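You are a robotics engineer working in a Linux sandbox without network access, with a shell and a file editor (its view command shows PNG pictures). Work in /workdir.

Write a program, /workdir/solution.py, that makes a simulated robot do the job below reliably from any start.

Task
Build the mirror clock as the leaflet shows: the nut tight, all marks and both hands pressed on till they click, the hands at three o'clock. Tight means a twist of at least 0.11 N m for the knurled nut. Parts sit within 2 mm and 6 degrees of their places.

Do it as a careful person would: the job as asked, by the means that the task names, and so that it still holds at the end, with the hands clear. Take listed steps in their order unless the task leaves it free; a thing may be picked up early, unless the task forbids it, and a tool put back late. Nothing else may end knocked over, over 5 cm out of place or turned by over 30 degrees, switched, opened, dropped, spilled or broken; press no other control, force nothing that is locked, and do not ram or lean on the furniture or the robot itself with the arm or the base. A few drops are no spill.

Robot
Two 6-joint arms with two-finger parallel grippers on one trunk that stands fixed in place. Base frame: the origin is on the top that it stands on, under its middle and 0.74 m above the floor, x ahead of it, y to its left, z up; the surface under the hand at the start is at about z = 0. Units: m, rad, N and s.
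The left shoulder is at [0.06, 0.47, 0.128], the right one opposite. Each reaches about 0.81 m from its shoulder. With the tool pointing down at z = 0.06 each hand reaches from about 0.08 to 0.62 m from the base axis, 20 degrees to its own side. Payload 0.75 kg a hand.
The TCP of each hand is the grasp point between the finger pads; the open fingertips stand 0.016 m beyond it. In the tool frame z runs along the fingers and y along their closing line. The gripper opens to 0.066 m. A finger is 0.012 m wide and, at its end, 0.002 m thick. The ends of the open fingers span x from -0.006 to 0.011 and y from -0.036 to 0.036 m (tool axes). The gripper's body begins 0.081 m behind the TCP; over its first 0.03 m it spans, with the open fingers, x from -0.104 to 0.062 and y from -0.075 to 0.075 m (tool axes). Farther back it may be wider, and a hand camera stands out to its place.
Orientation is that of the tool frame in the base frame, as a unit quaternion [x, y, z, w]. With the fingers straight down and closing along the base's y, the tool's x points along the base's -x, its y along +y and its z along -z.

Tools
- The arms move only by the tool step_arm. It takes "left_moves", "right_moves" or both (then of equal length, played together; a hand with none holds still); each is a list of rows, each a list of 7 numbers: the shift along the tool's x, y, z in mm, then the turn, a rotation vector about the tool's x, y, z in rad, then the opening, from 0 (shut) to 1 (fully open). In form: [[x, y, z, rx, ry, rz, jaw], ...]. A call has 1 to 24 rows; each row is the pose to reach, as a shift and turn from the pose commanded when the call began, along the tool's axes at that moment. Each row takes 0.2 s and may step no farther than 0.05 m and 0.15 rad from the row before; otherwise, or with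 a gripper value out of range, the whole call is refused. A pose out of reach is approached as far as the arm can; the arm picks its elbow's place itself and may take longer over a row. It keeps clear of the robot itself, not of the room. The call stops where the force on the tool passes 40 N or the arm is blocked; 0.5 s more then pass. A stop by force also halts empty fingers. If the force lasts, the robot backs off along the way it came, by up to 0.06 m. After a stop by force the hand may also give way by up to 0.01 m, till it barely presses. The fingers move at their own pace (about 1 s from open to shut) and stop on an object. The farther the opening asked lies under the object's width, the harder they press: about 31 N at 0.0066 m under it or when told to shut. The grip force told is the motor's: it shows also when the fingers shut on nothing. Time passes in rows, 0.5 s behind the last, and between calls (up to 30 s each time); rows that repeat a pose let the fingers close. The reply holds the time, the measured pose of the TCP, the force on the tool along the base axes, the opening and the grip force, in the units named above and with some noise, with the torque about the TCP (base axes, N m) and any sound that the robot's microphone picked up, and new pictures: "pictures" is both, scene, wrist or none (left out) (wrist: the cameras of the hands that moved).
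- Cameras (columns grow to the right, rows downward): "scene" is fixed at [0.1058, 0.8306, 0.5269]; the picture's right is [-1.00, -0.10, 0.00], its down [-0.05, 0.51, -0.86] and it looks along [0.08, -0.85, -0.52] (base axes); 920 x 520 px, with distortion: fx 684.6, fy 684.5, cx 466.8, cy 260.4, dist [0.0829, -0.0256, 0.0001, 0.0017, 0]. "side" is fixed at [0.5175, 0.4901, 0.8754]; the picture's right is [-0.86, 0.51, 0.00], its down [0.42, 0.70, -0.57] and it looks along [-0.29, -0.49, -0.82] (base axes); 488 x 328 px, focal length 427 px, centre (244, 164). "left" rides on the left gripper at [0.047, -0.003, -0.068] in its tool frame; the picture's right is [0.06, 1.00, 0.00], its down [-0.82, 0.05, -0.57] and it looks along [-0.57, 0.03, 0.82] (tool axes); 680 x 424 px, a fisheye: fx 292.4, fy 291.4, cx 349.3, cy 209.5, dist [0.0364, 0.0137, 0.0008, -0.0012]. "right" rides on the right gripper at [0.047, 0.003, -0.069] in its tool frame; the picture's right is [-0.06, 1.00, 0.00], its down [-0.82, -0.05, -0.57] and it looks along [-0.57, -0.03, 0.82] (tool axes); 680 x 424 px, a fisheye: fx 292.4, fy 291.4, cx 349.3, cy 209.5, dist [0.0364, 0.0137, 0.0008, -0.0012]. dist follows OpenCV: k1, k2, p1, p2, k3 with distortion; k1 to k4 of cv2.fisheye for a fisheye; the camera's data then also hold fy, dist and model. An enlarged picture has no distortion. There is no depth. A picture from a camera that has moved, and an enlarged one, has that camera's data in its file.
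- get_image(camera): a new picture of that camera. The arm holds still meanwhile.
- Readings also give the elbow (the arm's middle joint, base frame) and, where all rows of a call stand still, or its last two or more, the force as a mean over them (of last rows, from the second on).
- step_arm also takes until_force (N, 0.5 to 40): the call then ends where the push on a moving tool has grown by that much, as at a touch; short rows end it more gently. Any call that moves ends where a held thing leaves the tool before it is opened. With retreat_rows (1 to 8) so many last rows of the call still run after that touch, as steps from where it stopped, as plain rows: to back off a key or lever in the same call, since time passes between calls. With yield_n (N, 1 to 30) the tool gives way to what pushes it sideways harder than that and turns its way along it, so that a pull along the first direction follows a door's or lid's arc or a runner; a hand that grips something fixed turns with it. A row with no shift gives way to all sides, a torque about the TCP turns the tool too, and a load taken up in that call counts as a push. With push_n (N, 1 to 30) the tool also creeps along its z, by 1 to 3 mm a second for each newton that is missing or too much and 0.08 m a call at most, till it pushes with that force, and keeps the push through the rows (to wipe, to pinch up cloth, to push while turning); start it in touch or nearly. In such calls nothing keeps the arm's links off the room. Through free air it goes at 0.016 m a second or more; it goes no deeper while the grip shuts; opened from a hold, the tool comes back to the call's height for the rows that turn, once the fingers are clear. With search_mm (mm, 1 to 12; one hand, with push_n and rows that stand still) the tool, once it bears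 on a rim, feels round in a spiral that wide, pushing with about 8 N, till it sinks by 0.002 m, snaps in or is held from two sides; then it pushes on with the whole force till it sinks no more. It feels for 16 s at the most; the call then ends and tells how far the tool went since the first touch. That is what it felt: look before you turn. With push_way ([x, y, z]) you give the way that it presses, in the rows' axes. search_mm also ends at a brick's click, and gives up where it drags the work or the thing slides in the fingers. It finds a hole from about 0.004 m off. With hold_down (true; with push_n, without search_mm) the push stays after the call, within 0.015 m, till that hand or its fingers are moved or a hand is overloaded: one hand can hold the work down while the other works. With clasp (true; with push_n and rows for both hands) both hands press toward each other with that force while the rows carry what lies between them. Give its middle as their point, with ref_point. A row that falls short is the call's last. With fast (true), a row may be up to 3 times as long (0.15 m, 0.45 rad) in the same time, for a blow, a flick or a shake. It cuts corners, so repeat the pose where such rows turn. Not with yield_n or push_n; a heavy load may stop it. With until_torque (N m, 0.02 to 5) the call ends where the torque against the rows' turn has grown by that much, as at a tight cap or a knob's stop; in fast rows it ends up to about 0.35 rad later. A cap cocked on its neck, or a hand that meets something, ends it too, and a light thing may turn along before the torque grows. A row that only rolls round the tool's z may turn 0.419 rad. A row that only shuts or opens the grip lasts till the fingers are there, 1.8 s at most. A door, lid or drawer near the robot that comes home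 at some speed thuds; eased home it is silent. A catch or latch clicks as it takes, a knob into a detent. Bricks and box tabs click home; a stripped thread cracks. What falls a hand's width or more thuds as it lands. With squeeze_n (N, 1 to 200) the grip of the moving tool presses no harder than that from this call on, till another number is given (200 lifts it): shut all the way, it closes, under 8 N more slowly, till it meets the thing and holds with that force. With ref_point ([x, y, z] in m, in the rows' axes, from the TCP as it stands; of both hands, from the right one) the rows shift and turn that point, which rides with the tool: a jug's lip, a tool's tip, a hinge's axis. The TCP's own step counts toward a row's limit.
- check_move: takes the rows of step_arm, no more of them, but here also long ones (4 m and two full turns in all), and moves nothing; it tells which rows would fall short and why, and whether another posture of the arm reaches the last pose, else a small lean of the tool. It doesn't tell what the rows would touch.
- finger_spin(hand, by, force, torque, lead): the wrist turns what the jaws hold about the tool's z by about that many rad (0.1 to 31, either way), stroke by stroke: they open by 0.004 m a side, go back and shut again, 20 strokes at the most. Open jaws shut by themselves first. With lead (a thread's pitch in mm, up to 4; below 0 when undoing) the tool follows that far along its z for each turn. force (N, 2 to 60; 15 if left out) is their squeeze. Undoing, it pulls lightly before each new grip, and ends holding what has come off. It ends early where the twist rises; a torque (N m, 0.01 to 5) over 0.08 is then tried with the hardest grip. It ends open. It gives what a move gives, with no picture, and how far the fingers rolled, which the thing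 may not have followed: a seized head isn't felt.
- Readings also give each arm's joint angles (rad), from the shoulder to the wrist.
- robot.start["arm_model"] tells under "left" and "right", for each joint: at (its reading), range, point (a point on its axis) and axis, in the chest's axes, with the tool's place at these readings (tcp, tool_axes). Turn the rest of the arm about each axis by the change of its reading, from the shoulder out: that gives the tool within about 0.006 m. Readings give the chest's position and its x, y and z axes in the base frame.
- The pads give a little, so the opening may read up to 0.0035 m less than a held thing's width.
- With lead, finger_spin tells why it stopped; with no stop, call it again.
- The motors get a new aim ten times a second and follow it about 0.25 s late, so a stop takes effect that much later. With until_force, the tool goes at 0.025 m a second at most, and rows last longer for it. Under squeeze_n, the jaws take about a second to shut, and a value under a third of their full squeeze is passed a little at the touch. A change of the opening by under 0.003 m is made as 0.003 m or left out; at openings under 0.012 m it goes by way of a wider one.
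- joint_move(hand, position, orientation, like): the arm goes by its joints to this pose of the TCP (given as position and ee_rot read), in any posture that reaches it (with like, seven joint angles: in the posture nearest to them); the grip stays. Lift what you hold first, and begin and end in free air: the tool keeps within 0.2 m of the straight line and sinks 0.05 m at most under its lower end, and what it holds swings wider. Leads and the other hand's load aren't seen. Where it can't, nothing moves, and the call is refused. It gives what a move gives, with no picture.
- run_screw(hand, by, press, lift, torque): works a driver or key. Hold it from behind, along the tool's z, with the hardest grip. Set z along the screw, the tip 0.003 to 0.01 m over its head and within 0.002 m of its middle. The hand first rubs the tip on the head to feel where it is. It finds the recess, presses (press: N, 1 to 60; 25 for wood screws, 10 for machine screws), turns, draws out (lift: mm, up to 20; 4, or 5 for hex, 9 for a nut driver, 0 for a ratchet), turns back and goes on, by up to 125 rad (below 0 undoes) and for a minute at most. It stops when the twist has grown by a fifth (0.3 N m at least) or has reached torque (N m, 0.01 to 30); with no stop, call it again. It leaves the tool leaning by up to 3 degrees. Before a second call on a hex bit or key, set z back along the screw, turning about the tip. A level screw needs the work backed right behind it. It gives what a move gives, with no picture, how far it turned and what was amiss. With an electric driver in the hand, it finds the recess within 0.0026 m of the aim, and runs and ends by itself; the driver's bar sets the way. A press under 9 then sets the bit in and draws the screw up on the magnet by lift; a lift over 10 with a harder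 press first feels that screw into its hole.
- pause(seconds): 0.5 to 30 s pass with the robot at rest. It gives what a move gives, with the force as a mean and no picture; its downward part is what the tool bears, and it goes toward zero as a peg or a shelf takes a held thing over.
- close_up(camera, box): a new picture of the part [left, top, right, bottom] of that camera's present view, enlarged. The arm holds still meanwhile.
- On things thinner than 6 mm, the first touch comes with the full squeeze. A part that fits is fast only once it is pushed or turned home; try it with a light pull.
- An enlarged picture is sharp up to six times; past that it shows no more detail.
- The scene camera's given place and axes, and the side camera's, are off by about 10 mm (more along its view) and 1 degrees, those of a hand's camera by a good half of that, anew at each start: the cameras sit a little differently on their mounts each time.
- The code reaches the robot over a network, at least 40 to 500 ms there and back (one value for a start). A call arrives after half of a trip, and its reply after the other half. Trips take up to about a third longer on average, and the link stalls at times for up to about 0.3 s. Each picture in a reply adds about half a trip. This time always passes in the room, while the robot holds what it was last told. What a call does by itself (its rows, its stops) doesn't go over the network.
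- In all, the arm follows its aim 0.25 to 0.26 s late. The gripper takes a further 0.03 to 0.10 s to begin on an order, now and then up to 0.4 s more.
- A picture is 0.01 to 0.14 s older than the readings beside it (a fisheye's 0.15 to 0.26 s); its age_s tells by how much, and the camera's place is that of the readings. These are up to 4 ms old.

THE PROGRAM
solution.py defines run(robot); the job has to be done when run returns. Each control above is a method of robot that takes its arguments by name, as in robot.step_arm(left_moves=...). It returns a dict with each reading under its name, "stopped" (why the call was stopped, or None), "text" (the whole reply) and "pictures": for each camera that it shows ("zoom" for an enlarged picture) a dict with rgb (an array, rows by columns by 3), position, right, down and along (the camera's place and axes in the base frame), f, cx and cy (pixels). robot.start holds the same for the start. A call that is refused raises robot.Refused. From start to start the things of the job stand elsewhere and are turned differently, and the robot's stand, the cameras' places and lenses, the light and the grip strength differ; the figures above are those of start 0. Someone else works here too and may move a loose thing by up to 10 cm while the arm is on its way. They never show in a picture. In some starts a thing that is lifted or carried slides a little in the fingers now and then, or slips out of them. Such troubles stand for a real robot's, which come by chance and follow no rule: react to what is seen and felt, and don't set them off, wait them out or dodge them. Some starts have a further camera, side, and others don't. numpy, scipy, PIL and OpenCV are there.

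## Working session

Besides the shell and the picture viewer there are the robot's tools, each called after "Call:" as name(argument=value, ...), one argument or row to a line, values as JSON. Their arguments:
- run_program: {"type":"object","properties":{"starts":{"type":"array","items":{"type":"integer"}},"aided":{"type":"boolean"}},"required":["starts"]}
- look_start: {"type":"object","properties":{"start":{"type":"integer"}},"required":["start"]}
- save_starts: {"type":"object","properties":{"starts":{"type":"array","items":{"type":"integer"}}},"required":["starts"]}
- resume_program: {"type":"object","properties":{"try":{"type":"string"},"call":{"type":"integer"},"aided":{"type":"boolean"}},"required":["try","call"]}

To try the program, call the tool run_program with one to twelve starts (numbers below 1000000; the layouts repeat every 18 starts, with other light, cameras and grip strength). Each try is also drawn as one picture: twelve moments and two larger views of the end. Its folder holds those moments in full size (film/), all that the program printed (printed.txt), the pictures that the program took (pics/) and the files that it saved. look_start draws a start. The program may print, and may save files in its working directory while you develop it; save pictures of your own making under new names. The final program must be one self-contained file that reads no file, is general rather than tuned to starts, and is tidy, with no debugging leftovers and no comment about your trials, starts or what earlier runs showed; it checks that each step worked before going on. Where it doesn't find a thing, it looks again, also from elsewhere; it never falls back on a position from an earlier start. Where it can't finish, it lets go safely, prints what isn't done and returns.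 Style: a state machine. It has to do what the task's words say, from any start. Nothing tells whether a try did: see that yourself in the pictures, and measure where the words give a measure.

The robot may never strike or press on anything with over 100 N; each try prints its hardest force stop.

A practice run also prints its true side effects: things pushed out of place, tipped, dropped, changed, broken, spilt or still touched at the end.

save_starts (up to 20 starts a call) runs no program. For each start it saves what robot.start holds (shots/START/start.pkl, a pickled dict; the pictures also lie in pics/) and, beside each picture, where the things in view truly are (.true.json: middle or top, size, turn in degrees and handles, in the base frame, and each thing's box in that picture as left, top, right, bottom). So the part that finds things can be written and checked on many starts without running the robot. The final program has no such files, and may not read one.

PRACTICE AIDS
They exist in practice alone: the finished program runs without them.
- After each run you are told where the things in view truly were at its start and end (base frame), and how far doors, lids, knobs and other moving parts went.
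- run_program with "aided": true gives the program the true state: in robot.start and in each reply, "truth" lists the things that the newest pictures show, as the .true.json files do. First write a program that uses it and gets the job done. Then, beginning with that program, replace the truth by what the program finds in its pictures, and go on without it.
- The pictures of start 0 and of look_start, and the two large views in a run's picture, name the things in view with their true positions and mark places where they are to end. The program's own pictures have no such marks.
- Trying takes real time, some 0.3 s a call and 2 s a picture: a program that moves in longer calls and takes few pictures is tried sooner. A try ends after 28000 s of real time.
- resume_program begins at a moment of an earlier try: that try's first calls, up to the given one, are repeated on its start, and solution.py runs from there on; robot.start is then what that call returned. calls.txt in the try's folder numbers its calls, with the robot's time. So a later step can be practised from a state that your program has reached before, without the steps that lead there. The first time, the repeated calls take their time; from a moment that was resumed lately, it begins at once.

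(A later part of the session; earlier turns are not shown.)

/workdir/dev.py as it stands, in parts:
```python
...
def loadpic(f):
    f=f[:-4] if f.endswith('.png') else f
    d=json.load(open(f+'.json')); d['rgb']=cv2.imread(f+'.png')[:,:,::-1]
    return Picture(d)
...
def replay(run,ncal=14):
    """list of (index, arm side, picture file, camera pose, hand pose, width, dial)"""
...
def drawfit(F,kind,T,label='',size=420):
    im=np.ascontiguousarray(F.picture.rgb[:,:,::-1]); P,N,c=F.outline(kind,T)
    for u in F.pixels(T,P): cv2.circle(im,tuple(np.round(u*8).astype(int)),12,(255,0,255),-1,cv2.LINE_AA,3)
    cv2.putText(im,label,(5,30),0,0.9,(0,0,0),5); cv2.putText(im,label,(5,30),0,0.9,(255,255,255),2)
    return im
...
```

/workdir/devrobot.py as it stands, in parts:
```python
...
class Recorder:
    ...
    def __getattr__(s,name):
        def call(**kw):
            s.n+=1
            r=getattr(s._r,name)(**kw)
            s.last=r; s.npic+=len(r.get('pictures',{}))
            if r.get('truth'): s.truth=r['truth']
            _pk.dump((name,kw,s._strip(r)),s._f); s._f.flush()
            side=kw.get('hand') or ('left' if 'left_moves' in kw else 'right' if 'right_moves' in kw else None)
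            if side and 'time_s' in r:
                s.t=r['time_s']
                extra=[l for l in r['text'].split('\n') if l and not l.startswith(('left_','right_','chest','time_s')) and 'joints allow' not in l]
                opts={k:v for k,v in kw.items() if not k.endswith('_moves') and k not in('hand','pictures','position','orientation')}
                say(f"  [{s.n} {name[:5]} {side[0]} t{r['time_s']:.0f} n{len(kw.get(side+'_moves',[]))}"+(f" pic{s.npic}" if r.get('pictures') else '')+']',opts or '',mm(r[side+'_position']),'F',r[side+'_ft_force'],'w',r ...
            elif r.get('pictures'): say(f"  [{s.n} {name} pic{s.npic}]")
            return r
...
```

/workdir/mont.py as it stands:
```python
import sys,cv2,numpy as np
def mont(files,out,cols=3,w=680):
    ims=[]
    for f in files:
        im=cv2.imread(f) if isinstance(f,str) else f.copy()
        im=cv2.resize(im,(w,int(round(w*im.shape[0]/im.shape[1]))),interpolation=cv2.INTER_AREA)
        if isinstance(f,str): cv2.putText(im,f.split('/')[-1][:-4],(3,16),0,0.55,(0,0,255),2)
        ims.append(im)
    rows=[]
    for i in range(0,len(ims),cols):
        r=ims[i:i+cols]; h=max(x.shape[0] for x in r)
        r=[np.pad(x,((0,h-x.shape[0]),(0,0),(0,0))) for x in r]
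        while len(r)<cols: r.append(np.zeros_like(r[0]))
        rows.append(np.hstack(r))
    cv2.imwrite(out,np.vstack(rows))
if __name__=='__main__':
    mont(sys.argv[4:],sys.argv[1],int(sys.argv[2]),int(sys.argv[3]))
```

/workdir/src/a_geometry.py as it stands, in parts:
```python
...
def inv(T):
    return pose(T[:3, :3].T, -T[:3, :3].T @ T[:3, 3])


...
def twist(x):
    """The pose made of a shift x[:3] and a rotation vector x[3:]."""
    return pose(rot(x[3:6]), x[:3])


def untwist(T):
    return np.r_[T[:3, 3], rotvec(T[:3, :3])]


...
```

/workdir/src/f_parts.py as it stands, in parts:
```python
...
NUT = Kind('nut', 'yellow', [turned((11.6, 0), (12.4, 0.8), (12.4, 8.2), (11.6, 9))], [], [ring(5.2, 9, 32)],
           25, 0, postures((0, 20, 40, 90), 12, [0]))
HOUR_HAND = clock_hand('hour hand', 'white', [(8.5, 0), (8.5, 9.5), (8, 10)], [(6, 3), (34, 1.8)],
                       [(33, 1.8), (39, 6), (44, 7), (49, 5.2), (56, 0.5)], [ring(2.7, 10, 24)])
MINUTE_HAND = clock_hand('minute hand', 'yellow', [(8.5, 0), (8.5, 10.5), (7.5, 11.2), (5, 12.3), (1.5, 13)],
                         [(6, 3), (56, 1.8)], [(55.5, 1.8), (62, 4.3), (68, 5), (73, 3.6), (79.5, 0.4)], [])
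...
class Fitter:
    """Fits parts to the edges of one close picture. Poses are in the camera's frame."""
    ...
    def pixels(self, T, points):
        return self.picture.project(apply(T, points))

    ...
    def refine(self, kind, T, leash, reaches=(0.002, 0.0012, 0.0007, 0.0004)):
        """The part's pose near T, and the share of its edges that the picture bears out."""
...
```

```bash
cd /workdir && f(){ grep -v "^dial pred" $1 | awk '/=====.*nut/{p=1} p' | grep -v "^  \[[0-9]* step_ . t[0-9]* n[0-9]*\].*[0-9]  $" | grep -v "close_up\|get_image" | sed "s/{'centre': \[0.[0-9]*, -0.[23][0-9]*, 0.015\][^}]*}//; s/'tilt': 0, //g; s/the commanded pose is now the measured one//g; s/\['stopped.*//" | cut -c1-230; }; f runs/011_start12/log.txt
```

```text
===== {'name': 'knurled nut', 'centre': [0.245, -0.347, 0.013], 'size': [0.025, 0.025, 0.009], 'yaw': -174.0, 'foot_top_z': [0.008, 0.017]}
  [37 step_ r t64 n5 pic14] {'squeeze_n': 200} [ 238.  -348.8   78.3] F [0.7, -1.5, 3.8] w 0.066 0.0  
seen [ 246.  -348.3    8. ] -1.0421 0.644
grasp miss [-0.5 -0.   1.  -0.5  5.5  1.2]
dial [208.9 -12.9  36.8] tilt [2.  0.1] yaw -0.0043 59
held [   2.7    0.    -2.8    1.1    6.7 -603.5] -> [   1.9   -0.1   -1.4    3.8   10.  -686.5] 0.744
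start hand-goal [ 0.2  0.4 41.8 -4.6 14.5  0.7]
end hand-goal [ 1.6 -0.  19.3  7.9  1.5  2.4]
f 3 hand-goal [ 0.7  0.3 18.4  5.9 -2.5  2.4]
stroke 0 q5 2.691 hand-goal [   -0.      2.8    14.3    12.8    -6.  -2692.1] [0.04, 0.09, 0.11]
  [59 step_ r t90 n1 pic18]  [206.1 -12.9  67.2] F [-0.1, 0.4, 1.3] w 0.0352 0.0  
{'centre': [0.207, -0.011, 0.055], 'yaw': 70.0, 'foot_top_z': [0.05, 0.059]} [{'centre': [0.207, -0.011, 0.041], 'yaw': 162.0, 'foot_top_z': [0.036, 0.046]}]
regrip [-0.6 -0.1 -0.9 -4.8 -3.3  1.9] [-0.15, 0.06, 0.0]
stroke 1 q5 2.686 hand-goal [   -0.4     4.8    12.6    10.6     6.2 -2689.1] [-0.12, -0.07, 0.12]
  [66 step_ r t104 n1 pic19]  [205.6 -11.   65.4] F [0.5, 0.2, 0.7] w 0.0352 0.0  
{'centre': [0.207, -0.011, 0.054], 'yaw': 121.0, 'foot_top_z': [0.05, 0.059]} [{'centre': [0.207, -0.011, 0.041], 'yaw': 162.0, 'foot_top_z': [0.036, 0.046]}]
regrip [-0.3 -0.2  1.   0.6 -5.5 -2.1] [0.01, -0.21, -0.11]
stroke 2 q5 2.684 hand-goal [   -0.3     4.5    13.3    14.5     5.5 -2689.2] [-0.17, 0.06, 0.14]
  [74 step_ r t119 n1 pic20]  [205.7 -11.2  66.2] F [-0.1, 0.6, 0.1] w 0.0352 0.1  
{'centre': [0.207, -0.011, 0.054], 'yaw': -168.0, 'foot_top_z': [0.049, 0.058]} [{'centre': [0.206, -0.011, 0.041], 'yaw': -162.0, 'foot_top_z': [0.036, 0.046]}]
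regrip [ 0.7  0.2  0.9 -1.1 -1.8 -2.9] [-0.21, -0.13, -0.08]
stroke 3 q5 2.683 hand-goal [   -0.4     5.9    13.6    16.2    17.2 -2689. ] [0.08, -0.12, 0.12]
  [81 step_ r t133 n1 pic21]  [205.6  -9.9  66.4] F [0.1, 0.9, 0.4] w 0.0348 0.0  
{'centre': [0.207, -0.011, 0.053], 'yaw': -74.0, 'foot_top_z': [0.049, 0.058]} [{'centre': [0.206, -0.011, 0.041], 'yaw': -125.0, 'foot_top_z': [0.036, 0.046]}]
regrip [ 0.2 -0.9  0.7 -8.6 -9.5 -4.9] [-0.27, -0.05, -0.05]
stroke 4 q5 2.683 hand-goal [   -0.2     4.2    13.7    10.5     6.1 -2686.4] [-0.19, -0.01, 0.2]
  [89 step_ r t148 n1 pic22]  [205.8 -11.5  66.5] F [-0.6, 0.3, 1.1] w 0.035 0.1  
{'centre': [0.207, -0.012, 0.052], 'yaw': -15.0, 'foot_top_z': [0.048, 0.057]} [{'centre': [0.206, -0.012, 0.041], 'yaw': -94.0, 'foot_top_z': [0.036, 0.046]}]
regrip [ 0.7  0.5 -0.8  1.5 -2.7  0.6] [-0.16, -0.15, -0.04]
stroke 5 q5 2.691 hand-goal [   -0.7     5.8    12.1    17.4    11.2 -2691.9] [-0.09, 0.01, 0.17]
  [98 step_ r t166 n1 pic23]  [205.4 -10.   64.9] F [-0.5, 0.6, -0.1] w 0.0352 0.1  
{'centre': [0.207, -0.011, 0.052], 'yaw': 37.0, 'foot_top_z': [0.047, 0.056]} [{'centre': [0.206, -0.012, 0.041], 'yaw': -56.0, 'foot_top_z': [0.036, 0.046]}]
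regrip [-0.6 -2.   0.5 -6.5 -4.2 -2.1] [-0.3, -0.1, -0.08]
stroke 6 q5 2.681 hand-goal [   -0.7     3.1    12.8     7.6     0.6 -2683.6] [-0.2, 0.01, 0.16]
  [106 step_ r t180 n1 pic24]  [205.4 -12.6  65.7] F [-0.5, 0.7, 0.1] w 0.0352 0.1  
{'centre': [0.207, -0.012, 0.051], 'yaw': 127.0, 'foot_top_z': [0.047, 0.056]} [{'centre': [0.206, -0.013, 0.041], 'yaw': -19.0, 'foot_top_z': [0.036, 0.046]}]
regrip [ 0.5 -0.6 -0.5  2.4 -4.6  0. ] [-0.2, -0.18, -0.14]
stroke 7 q5 2.691 hand-goal [   -0.7     4.9    11.5    15.6    13.3 -2691.7] [-0.04, 0.17, 0.13]
  [115 step_ r t197 n1 pic25]  [205.3 -11.   64.3] F [-0.1, -0.2, 0.4] w 0.0348 0.0  
{'centre': [0.207, -0.012, 0.051], 'yaw': -165.0, 'foot_top_z': [0.046, 0.055]} [{'centre': [0.206, -0.013, 0.041], 'yaw': 20.0, 'foot_top_z': [0.036, 0.046]}]
regrip [ 0.6  0.5  0.7  5.7 -7.5  4.3] [-0.24, -0.11, -0.04]
  [123 step_ r t211 n14] {'until_torque': 0.14} [209.9 -20.2  63.9] F [-0.1, 0.7, 0.4] w 0.0 25.4 stopped in row 6 (right hand): the held thing left the tool;  
stroke 8 q5 -0.628 hand-goal [  4.8 -10.7  11.2 -36.4  21.2 614.2] [0.0, -0.07, -0.15]
  [124 step_ r t212 n1 pic26]  [209.7 -20.2  63.9] F [0.1, 1.7, 0.3] w 0.035 0.0  
{'centre': [0.205, -0.004, 0.05], 'yaw': 170.0, 'foot_top_z': [0.046, 0.055]} [{'centre': [0.204, -0.005, 0.041], 'yaw': 48.0, 'foot_top_z': [0.036, 0.046]}]
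  [126 joint r t214 n0]  [210.7 -17.6 122.1] F [2.0, 3.0, 0.2] w 0.035 0.1  
dial [206.4  -7.   36.8] tilt [1.2 1.2] yaw -0.0049 76
regrip [-0.9 -0.2 -1.2  5.7  3.1  1.8] [0.23, 0.14, 0.03]
===== {'name': 'hour hand', 'centre': [0.292, 0.159, 0.013], 'size': [0.064, 0.017, 0.01], 'yaw': 175.0, 'foot_top_z': [0.008, 0.018]}
  [139 step_ l t234 n8 pic30] {'squeeze_n': 200} [283.8 162.   83.2] F [-5.4, 7.4, -0.1] w 0.0658 0.0  
seen [317.9 155.7   9. ] 174.9312 0.6194
grasp miss [ -0.4  -0.5  -0.8 -12.8  -1.8  -0.5]
dial [205.6  -3.9  35.6] tilt [ 1.  -2.2] yaw -0.0035 61
held [ 0.4  0.  -3.9 14.1  0.6 -0.5] -> [  2.6   1.2  -7.4  27.  -58.3 -10. ] 0.6673
start hand-goal [-0.4 -0.4 41.4  1.6  0.6  0.1]
end hand-goal [  0.1  -2.2  35.7 -11.1  -3.4   0.2]
f 3 hand-goal [ 0.1 -0.9 31.1 -1.3 -2.  -0.1]
wiggle [-0.3  0.  27.4  5.8  2.4 -0.3]
f 4 hand-goal [ 0.1 -0.4 21.1  4.4  1.2 -1.4]
wiggle [-0.3  0.4 19.3 11.4  2.6 -1.4]
  [169 step_ l t271 n3]  [202.9  -3.8  79. ] F [2.1, -7.4, 12.2] w 0.0154 32.8  ['heard: snap']
f 4 hand-goal [-0.3  0.3 17.6  2.9 -0.1 -2. ]
f 7 hand-goal [-0.2  0.2 17.5  0.1 -2.9 -2.2]
f 10 hand-goal [-0.3  0.2 17.4  0.1 -2.8 -2.3]
f 13 hand-goal [-0.2 -0.2 16.5 -1.3 -1.4 -2.4]
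  [175 step_ l t278 n2 pic36]  [202.9  -4.   86.5] F [1.2, -3.2, -3.8] w 0.0326 0.0  
[{'centre': [0.204, -0.026, 0.062], 'yaw': -90.0, 'foot_top_z': [0.057, 0.067]}]
f 3 hand-goal [-0.5  0.5 23.   5.9  5.4 -0.9]
f 8 hand-goal [-0.4  0.4 22.9  4.4  1.1 -2.6]
f 13 hand-goal [-0.4  0.4 22.9  2.9 -2.9 -4.4]
f 18 hand-goal [-0.2  0.4 22.8  2.9 -5.8 -4.5]
f 22 hand-goal [-0.   0.3 22.7  2.9 -5.8 -4.5]
f 26 hand-goal [ 0.1  0.2 22.6  2.8 -8.6 -6. ]
  [187 step_ l t290 n3]  [203.1  -3.7  84.3] F [1.1, -2.2, 2.1] w 0.0068 0.0 stopped in row 3 (left hand): the force on the tool passed its limit at 40 N (the readings are from after the stop);  ['stops so far: 1, the hardest at 4
f 30 hand-goal [  0.1   0.2  23.   -0.1 -11.4  -6.2]
  [188 step_ l t292 n2]  [202.1 -11.1 135.8] F [-0.1, -0.2, -4.6] w 0.007 0.1  ['stops so far: 1, the hardest at 40 N']
  [189 step_ l t293 n1 pic39]  [201.7 -11.5 138.1] F [-0.7, 2.2, -5.6] w 0.0497 0.2  ['stops so far: 1, the hardest at 40 N']
[{'centre': [0.204, -0.026, 0.062], 'yaw': -90.0, 'foot_top_z': [0.057, 0.067]}]
  [192 step_ l t294 n1]  [200.7  -7.2 176.8] F [-0.6, 1.0, -4.5] w 0.0497 0.1  ['stops so far: 1, the hardest at 40 N']
  [193 step_ l t297 n12]  [267.4 353.  197.1] F [6.2, -2.4, 2.6] w 0.0497 0.0  ['stops so far: 1, the hardest at 40 N']
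===== {'name': 'minute hand', 'centre': [0.294, -0.207, 0.015], 'size': [0.017, 0.088, 0.013], 'yaw': 41.0, 'foot_top_z': [0.008, 0.021]}
  [194 step_ r t299 n7 pic42] {'squeeze_n': 200} [ 289.  -209.5   80.7] F [-5.0, -6.6, -0.2] w 0.066 0.0  ['stops so far: 1, the hardest at 40 N']
seen [ 317.  -236.8   10.9] 130.4461 0.5539
  [196 step_ r t303 n12]  [ 311.7 -231.2   41.6] F [0.6, 1.9, 3.8] w 0.04 0.2  ['stops so far: 1, the hardest at 40 N']
  [197 step_ r t304 n2]  [ 314.1 -232.1   37.4] F [1.7, 1.1, 3.7] w 0.04 0.1  ['stops so far: 1, the hardest at 40 N']
  [198 step_ r t305 n2]  [ 315.9 -228.3   29.2] F [-7.2, -3.6, 0.4] w 0.04 0.1  ['stops so far: 1, the hardest at 40 N']
  [199 step_ r t306 n2]  [ 312.3 -233.1   27.1] F [5.3, 6.6, -3.3] w 0.04 0.0  ['stops so far: 1, the hardest at 40 N']
  [200 step_ r t307 n2]  [ 314.9 -231.9   30.2] F [-2.0, -3.7, -1.1] w 0.04 0.0  ['stops so far: 1, the hardest at 40 N']
  [201 step_ r t308 n2]  [ 314.1 -231.2   29.1] F [2.1, 1.8, 2.5] w 0.04 0.1  ['stops so far: 1, the hardest at 40 N']
  [202 step_ r t309 n2]  [ 314.5 -233.4   28.9] F [-1.0, -2.3, -0.9] w 0.04 0.0  ['stops so far: 1, the hardest at 40 N']
  [203 step_ r t310 n2]  [ 314.8 -232.1   28.9] F [-2.4, -1.4, 0.2] w 0.04 0.1  ['stops so far: 1, the hardest at 40 N']
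grasp miss [-1.1 -0.3 -0.1  0.7  1.5 -3.3]
  [204 step_ r t311 n1]  [ 314.3 -232.2   29. ] F [-2.6, -4.3, 0.7] w 0.0154 32.4  ['stops so far: 1, the hardest at 40 N']
  [205 step_ r t316 n21]  [211.8 -11.5 103.1] F [0.3, 0.2, 4.0] w 0.0154 33.4  ['stops so far: 1, the hardest at 40 N']
  [206 step_ r t317 n2]  [208.9 -11.7  98.3] F [1.7, 6.6, 1.7] w 0.0154 32.9  ['stops so far: 1, the hardest at 40 N']
  [207 step_ r t318 n2]  [209.6  -9.5  99.7] F [-2.1, -5.4, -2.5] w 0.0154 33.4  ['stops so far: 1, the hardest at 40 N']
  [208 step_ r t319 n2]  [210.  -10.2  99.5] F [2.1, 5.1, 0.8] w 0.0154 33.2  ['stops so far: 1, the hardest at 40 N']
dial [205.2  -6.1  36.9] tilt [-4.1  1.8] yaw -0.0042 59
held [ 0.2  0.  -3.2 -8.4 -5.5 -3.2] -> [  2.7  -1.1  -8.8  -7.7 -68.6  -1.1] 0.7455
  [211 step_ r t321 n2]  [203.8  -2.4 100.6] F [-4.5, -11.4, -1.2] w 0.0154 32.9  ['stops so far: 1, the hardest at 40 N']
  [212 step_ r t322 n2]  [205.3  -2.4 100.8] F [1.4, 1.4, -0.1] w 0.0154 32.9  ['stops so far: 1, the hardest at 40 N']
start hand-goal [ 0.4  0.6 40.4 -2.6 -5.4  0.6]
  [213 step_ r t323 n1]  [204.9  -2.5  97.4] F [1.6, 5.1, 1.4] w 0.0154 33.4  ['stops so far: 1, the hardest at 40 N']
end hand-goal [-0.   0.5 37.  -0.6 -5.3  0.8]
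  [214 step_ r t324 n3]  [203.9  -3.9  93.6] F [1.9, 5.6, 8.5] w 0.0154 33.2  ['stops so far: 1, the hardest at 40 N']
f 3 hand-goal [-1.1 -1.  33.2 -6.6  0.7  1.2]
  [217 step_ r t327 n10]  [203.7  -4.5  93.7] F [0.6, 0.7, 5.8] w 0.0154 33.4  ['stops so far: 1, the hardest at 40 N']
wiggle [-1.3 -1.6 33.3 -8.6  0.7  1.2]
  [218 step_ r t328 n3]  [203.7  -4.6  93.6] F [1.8, 4.6, 12.4] w 0.0154 33.2  ['stops so far: 1, the hardest at 40 N']
f 4 hand-goal [-1.3 -1.6 33.2 -4.7 -1.3 -0.8]
  [219 step_ r t331 n10]  [203.7  -4.7  93.6] F [0.6, 1.4, 10.9] w 0.0154 33.3  ['stops so far: 1, the hardest at 40 N']
wiggle [-1.3 -1.7 33.2 -4.7  0.8 -0.8]
  [220 step_ r t332 n3]  [203.7  -4.7  93.6] F [0.1, 1.5, 11.5] w 0.0154 32.9  ['stops so far: 1, the hardest at 40 N']
f 4 hand-goal [-1.3 -1.7 33.2 -4.7  0.8 -0.8]
  [221 step_ r t333 n3]  [203.5  -4.7  93.4] F [-0.5, -0.4, 11.8] w 0.0154 33.7  ['stops so far: 1, the hardest at 40 N']
f 7 hand-goal [-1.5 -1.7 33.  -4.7  0.8 -0.7]
  [222 step_ r t335 n3]  [203.4  -4.7  93.3] F [-1.5, -2.7, 15.2] w 0.0154 32.7  ['stops so far: 1, the hardest at 40 N']
f 10 hand-goal [-1.6 -1.7 32.9 -4.6 -1.2  1.3]
  [223 step_ r t336 n3]  [201.   -4.7  88.5] F [-1.8, -1.8, 12.2] w 0.0154 32.7  ['stops so far: 1, the hardest at 40 N']
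f 13 hand-goal [ -4.   -1.9  28.1 -14.4   2.7   7.7]
  [224 step_ r t337 n3]  [201.   -3.   88.5] F [-0.6, -1.3, 1.6] w 0.0154 32.6  ['stops so far: 1, the hardest at 40 N']
  [225 step_ r t338 n1]  [201.6  -1.3  88.6] F [1.8, 5.0, 1.8] w 0.0326 0.0  ['stops so far: 1, the hardest at 40 N']
  [226 step_ r t339 n2 pic48]  [202.4  -2.7  96.6] F [-0.9, 1.0, -4.4] w 0.0326 0.0  ['stops so far: 1, the hardest at 40 N']
[{'centre': [0.24, 0.014, 0.047], 'yaw': -10.0, 'tilt': 90, 'foot_top_z': [0.03, 0.064]}]
  [229 step_ r t341 n1]  [202.6  -2.7  97.9] F [-0.8, -0.8, -3.7] w 0.007 0.0  ['stops so far: 1, the hardest at 40 N']
  [230 step_ r t342 n2]  [205.2  -3.4 100.3] F [-1.5, -5.1, -3.2] w 0.007 0.1  ['stops so far: 1, the hardest at 40 N']
  [231 step_ r t343 n2]  [204.7  -2.2 101.9] F [-2.5, -6.5, -2.9] w 0.007 0.1  ['stops so far: 1, the hardest at 40 N']
  [232 step_ r t344 n2]  [205.   -2.3  99.2] F [1.4, 3.5, 3.8] w 0.007 0.0  ['stops so far: 1, the hardest at 40 N']
  [233 step_ r t345 n3]  [202.9  -5.6  91.8] F [-1.7, -5.3, 1.6] w 0.007 0.1  ['stops so far: 1, the hardest at 40 N']
f 3 hand-goal [ -2.1  -3.   31.4 -24.6   2.5   1.6]
  [234 step_ r t346 n3]  [203.   -5.8  89.1] F [-0.9, 2.3, 14.2] w 0.0066 0.0  ['stops so far: 1, the hardest at 40 N']
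f 8 hand-goal [ -2.   -3.   28.7 -16.6   0.6   1.6]
  [235 step_ r t348 n3]  [203.   -5.9  89. ] F [-1.4, -3.3, 17.6] w 0.0066 0.0  ['stops so far: 1, the hardest at 40 N']
f 13 hand-goal [ -2.   -3.   28.6 -12.5  -1.3   3.7]
  [236 step_ r t349 n3]  [203.   -6.1  88.9] F [-2.1, -8.1, 22.5] w 0.0066 0.2  ['stops so far: 1, the hardest at 40 N']
f 18 hand-goal [-1.8 -3.2 28.5 -8.4 -9.2  5.6]
  [237 step_ r t350 n3]  [203.1  -6.   88.8] F [-2.8, -3.0, 28.2] w 0.0066 0.1  ['stops so far: 1, the hardest at 40 N']
f 22 hand-goal [-1.7 -3.1 28.4 -8.4 -9.3  5.6]
  [238 step_ r t351 n3]  [203.   -6.   88.7] F [-4.7, -11.3, 30.5] w 0.0066 0.0  ['stops so far: 1, the hardest at 40 N']
f 26 hand-goal [ -1.7  -3.1  28.3 -10.2 -13.3   9.6]
  [239 step_ r t353 n3]  [203.1  -5.9  88.7] F [-1.1, 0.9, 38.5] w 0.0064 0.1  ['stops so far: 1, the hardest at 40 N']
f 30 hand-goal [ -1.7  -3.   28.3 -10.2 -13.3   9.6]
  [240 step_ r t354 n2]  [200.8  -1.6 102.9] F [-0.1, 0.1, -4.6] w 0.007 0.2  ['stops so far: 1, the hardest at 40 N']
  [241 step_ r t355 n1 pic51]  [201.1  -0.6 105.5] F [-0.2, 2.0, -2.6] w 0.0497 0.1  ['stops so far: 1, the hardest at 40 N']
[{'centre': [0.24, 0.014, 0.047], 'yaw': -10.0, 'tilt': 90, 'foot_top_z': [0.03, 0.064]}]
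  [244 step_ r t356 n1]  [200.4  -1.6 137.9] F [0.4, 1.1, -5.0] w 0.0497 0.1  ['stops so far: 1, the hardest at 40 N']
  [245 step_ r t360 n12]  [ 272.9 -353.1  184.3] F [5.4, 3.8, 2.0] w 0.0497 0.2  ['stops so far: 1, the hardest at 40 N']
```

```bash
cd /workdir && sed -i "s/and 'joints allow' not in l\]/and 'joints allow' not in l and not l.startswith(('stops so far','stopped'))]/; s/r\['stopped'\] or ''/(r['stopped'] or '')[:70]/" devrobot.py && python3 -c "
from dev import *
R=[r for r in replay('011_start12') if r['zoom']]
print([(r['i'],r['side'],r['file'][-12:]) for r in R])
ims=[cv2.imread(r['file']) for r in R]
mont([ims[i] for i in (1,3,4,6,7,8,11,12)],'my/m.jpg',4,450)
"; grep "^stroke\|^held\|wiggle\|snap" runs/011_start15/log.txt | cut -c1-120
```

```text
[(14, 'left', '019_zoom.png'), (29, 'left', '037_zoom.png'), (38, 'right', '048_zoom.png'), (54, 'right', '067_zoom.png'), (129, 'right', '158_zoom.png'), (140, 'left', '171_zoom.png'), (156, 'left', '188_zoom.png'), (165, 'left', '198_zoom.png'), (177, 'left', '211_zoom.png'), (191, 'left', '226_zoom.png'), (195, 'right', '231_zoom.png'), (210, 'right', '247_zoom.png'), (216, 'right', '253_zoom.png'), (228, 'right', '266_zoom.png'), (243, 'right', '282_zoom.png')]
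held [  -0.1    0.    -3.4   11.     7.9 1263.5] -> [  -0.1    0.5   -3.7   10.2   13.8 1260.1] 0.6695
held [   1.2    0.    -5.7   -2.3   -3.  -770.7] -> [  -0.4   -0.1   -1.5   -3.4   34.2 -791.1] 0.7787
stroke 0 q5 2.691 hand-goal [    1.4     0.2    21.3    45.6    44.9 -2723.2] [0.05, 0.01, 0.12]
stroke 1 q5 2.684 hand-goal [   -0.2     2.     21.5    21.5    35.6 -2719.2] [0.09, -0.07, 0.2]
stroke 2 q5 2.693 hand-goal [   -1.3     5.7    21.7    24.6    50.9 -2724.7] [-0.06, 0.14, 0.08]
stroke 3 q5 -0.6 hand-goal [  2.4 -12.   22.  -56.7  31.9 555.6] [-0.08, -0.09, -0.09]
stroke 4 q5 2.695 hand-goal [   -3.3     0.7    19.3    19.2    33.9 -2725.1] [0.02, -0.12, 0.14]
stroke 5 q5 2.688 hand-goal [   -4.3     1.6    21.2    19.8    37.8 -2718. ] [0.18, -0.08, 0.19]
stroke 6 q5 2.684 hand-goal [   -4.2     1.5    21.1    22.1    39.4 -2712.3] [0.1, -0.08, 0.17]
stroke 7 q5 2.69 hand-goal [   -4.3     0.9    21.     21.3    35.5 -2718. ] [0.17, -0.1, 0.24]
stroke 8 q5 1.71 hand-goal [  -17.      3.     21.1    -9.7    45.4 -1724.4] [0.05, -0.06, -0.09]
held [  0.    0.   -3.2 -17.5   4.1  -1.7] -> [  3.1   0.8  -6.   -3.1 -49.8  -2.2] 0.6439
wiggle [-0.7 -0.1 27.   5.7  8.2  2.5]
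wiggle [-0.5 -0.5 20.1  5.8  8.1  1.8]
held [    0.4     0.     -3.2     1.5    -3.4 -3136.4] -> [  -1.9    0.3   -2.7   96.3  -35.2 3126.4] 0.7099
wiggle [-1.2 -0.8 38.7 -0.3  1.4  2.8]
wiggle [-1.2 -0.8 38.6 -0.3  3.4  2.8]
```

View /workdir/my/m.jpg

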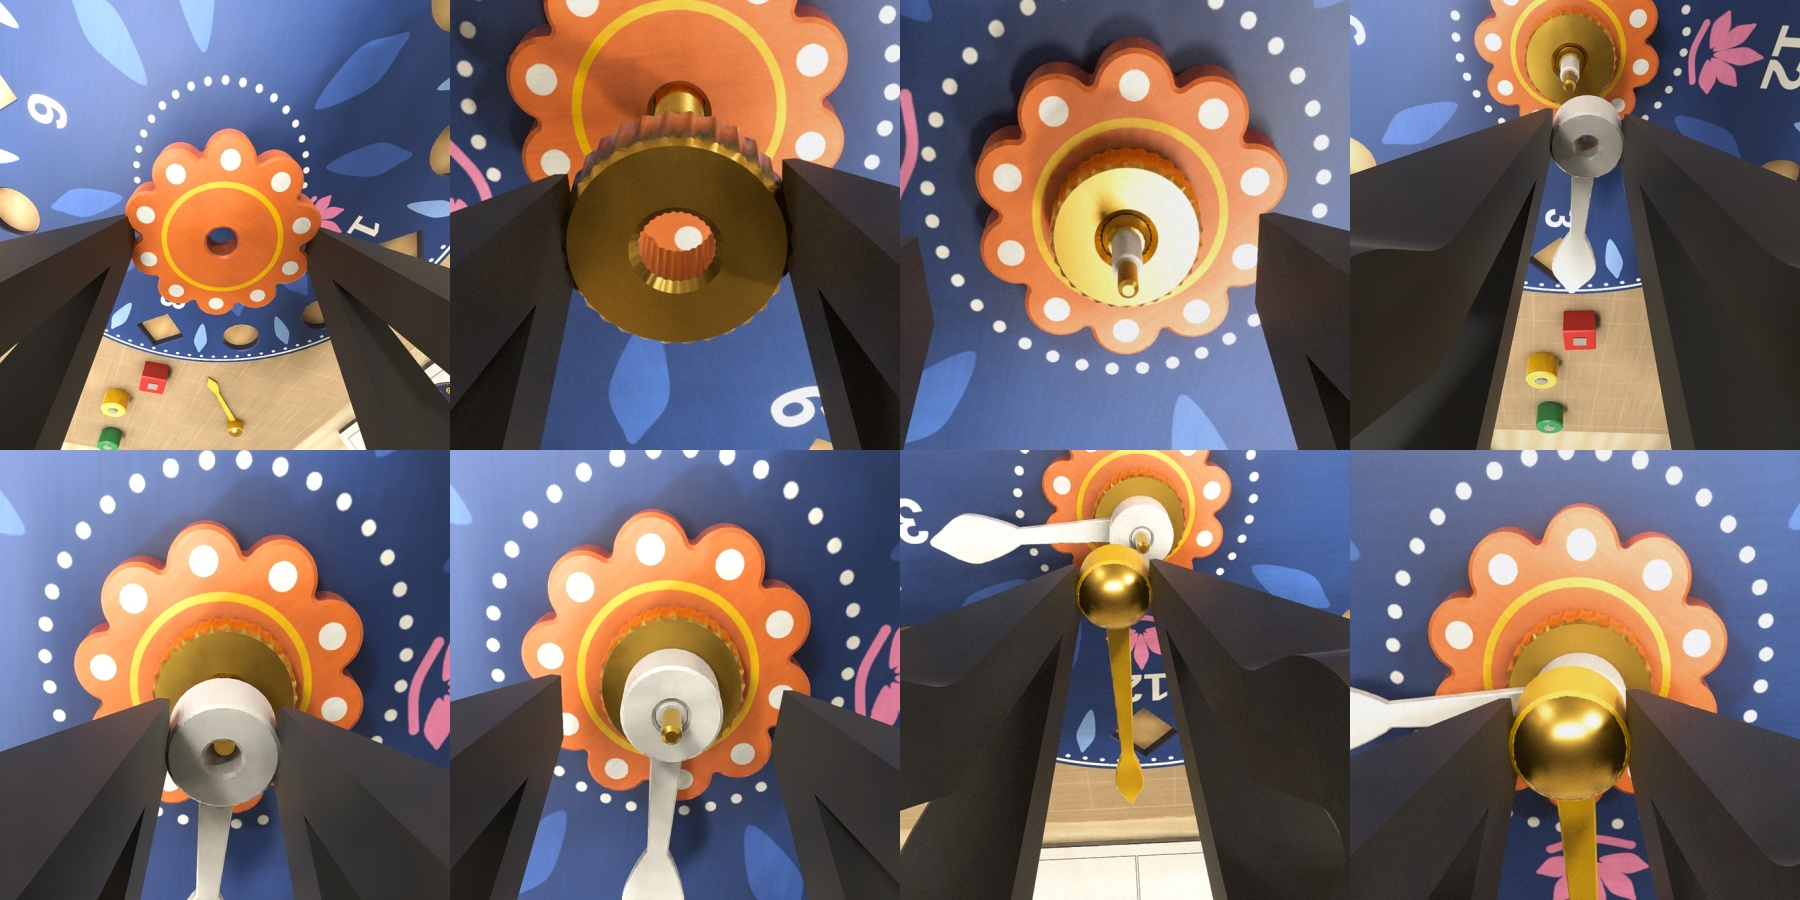

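```bash
cd /workdir && cat > t19.py <<'E'
from dev import *
ims=[]
for run,i,kind,x0 in (('011_start12',156,HOUR_HAND,[0.4,0,-3.9,14,0.6,0]),('011_start12',210,MINUTE_HAND,[.2,0,-3.2,-8,-5,-3]),('011_start12',54,NUT,[2.7,0,-2.8,0,0,0]),('011_start15',None,NUT,[1.2,0,-5.7,0,0,0])):
    R=[r for r in replay(run) if r['zoom']]
    r=[r for r in R if r['i']==i][0] if i else R[3]
    p=loadpic(r['file']); F=Fitter(p,r['mount'],r['width']); T0=inv(r['mount'])@twist(np.array(x0)/1000)
    T,s=F.refine(kind,T0,lambda T:np.zeros(0),reaches=(0.004,0.002,0.0012,0.0007,0.0004)); print(r['i'],(untwist(r['mount']@T)*1000).round(1),s,r['mount'][:3,3])
    for TT in (T0,T):
        im=drawfit(F,kind,TT); c=F.pixels(T,kind.middle).astype(int); h=110 if kind is not NUT else 230
        ims.append(im[max(0,c[1]-h):c[1]+(h if kind is NUT else 400),max(0,c[0]-h):c[0]+h])
H=900
cv2.imwrite('my/m.jpg',np.hstack([cv2.resize(i,(int(i.shape[1]*H/i.shape[0]),H),interpolation=cv2.INTER_CUBIC) for i in ims[:4]]+[np.vstack([cv2.resize(i,(450,450)) for i in (ims[5],ims[7])])]))
E
python3 t19.py
```

```text
156 [  3.    0.5  -7.4  30.1 -57.7  -9.4] 0.6649080895657511 [-0.037  -0.0045  0.0773]
210 [  2.8  -0.4  -9.1  -9.  -71.    0.1] 0.7448268366051045 [-0.0396  0.0037  0.0862]
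54 [   2.3   -0.1   -1.4   15.8    0.6 -113.8] 0.7304743967865733 [-0.0396  0.0037  0.0862]
47 [ 0.1  0.2 -1.4 36.2 37.6 44.7] 0.7687796486519695 [-0.0421  0.005   0.0844]
```

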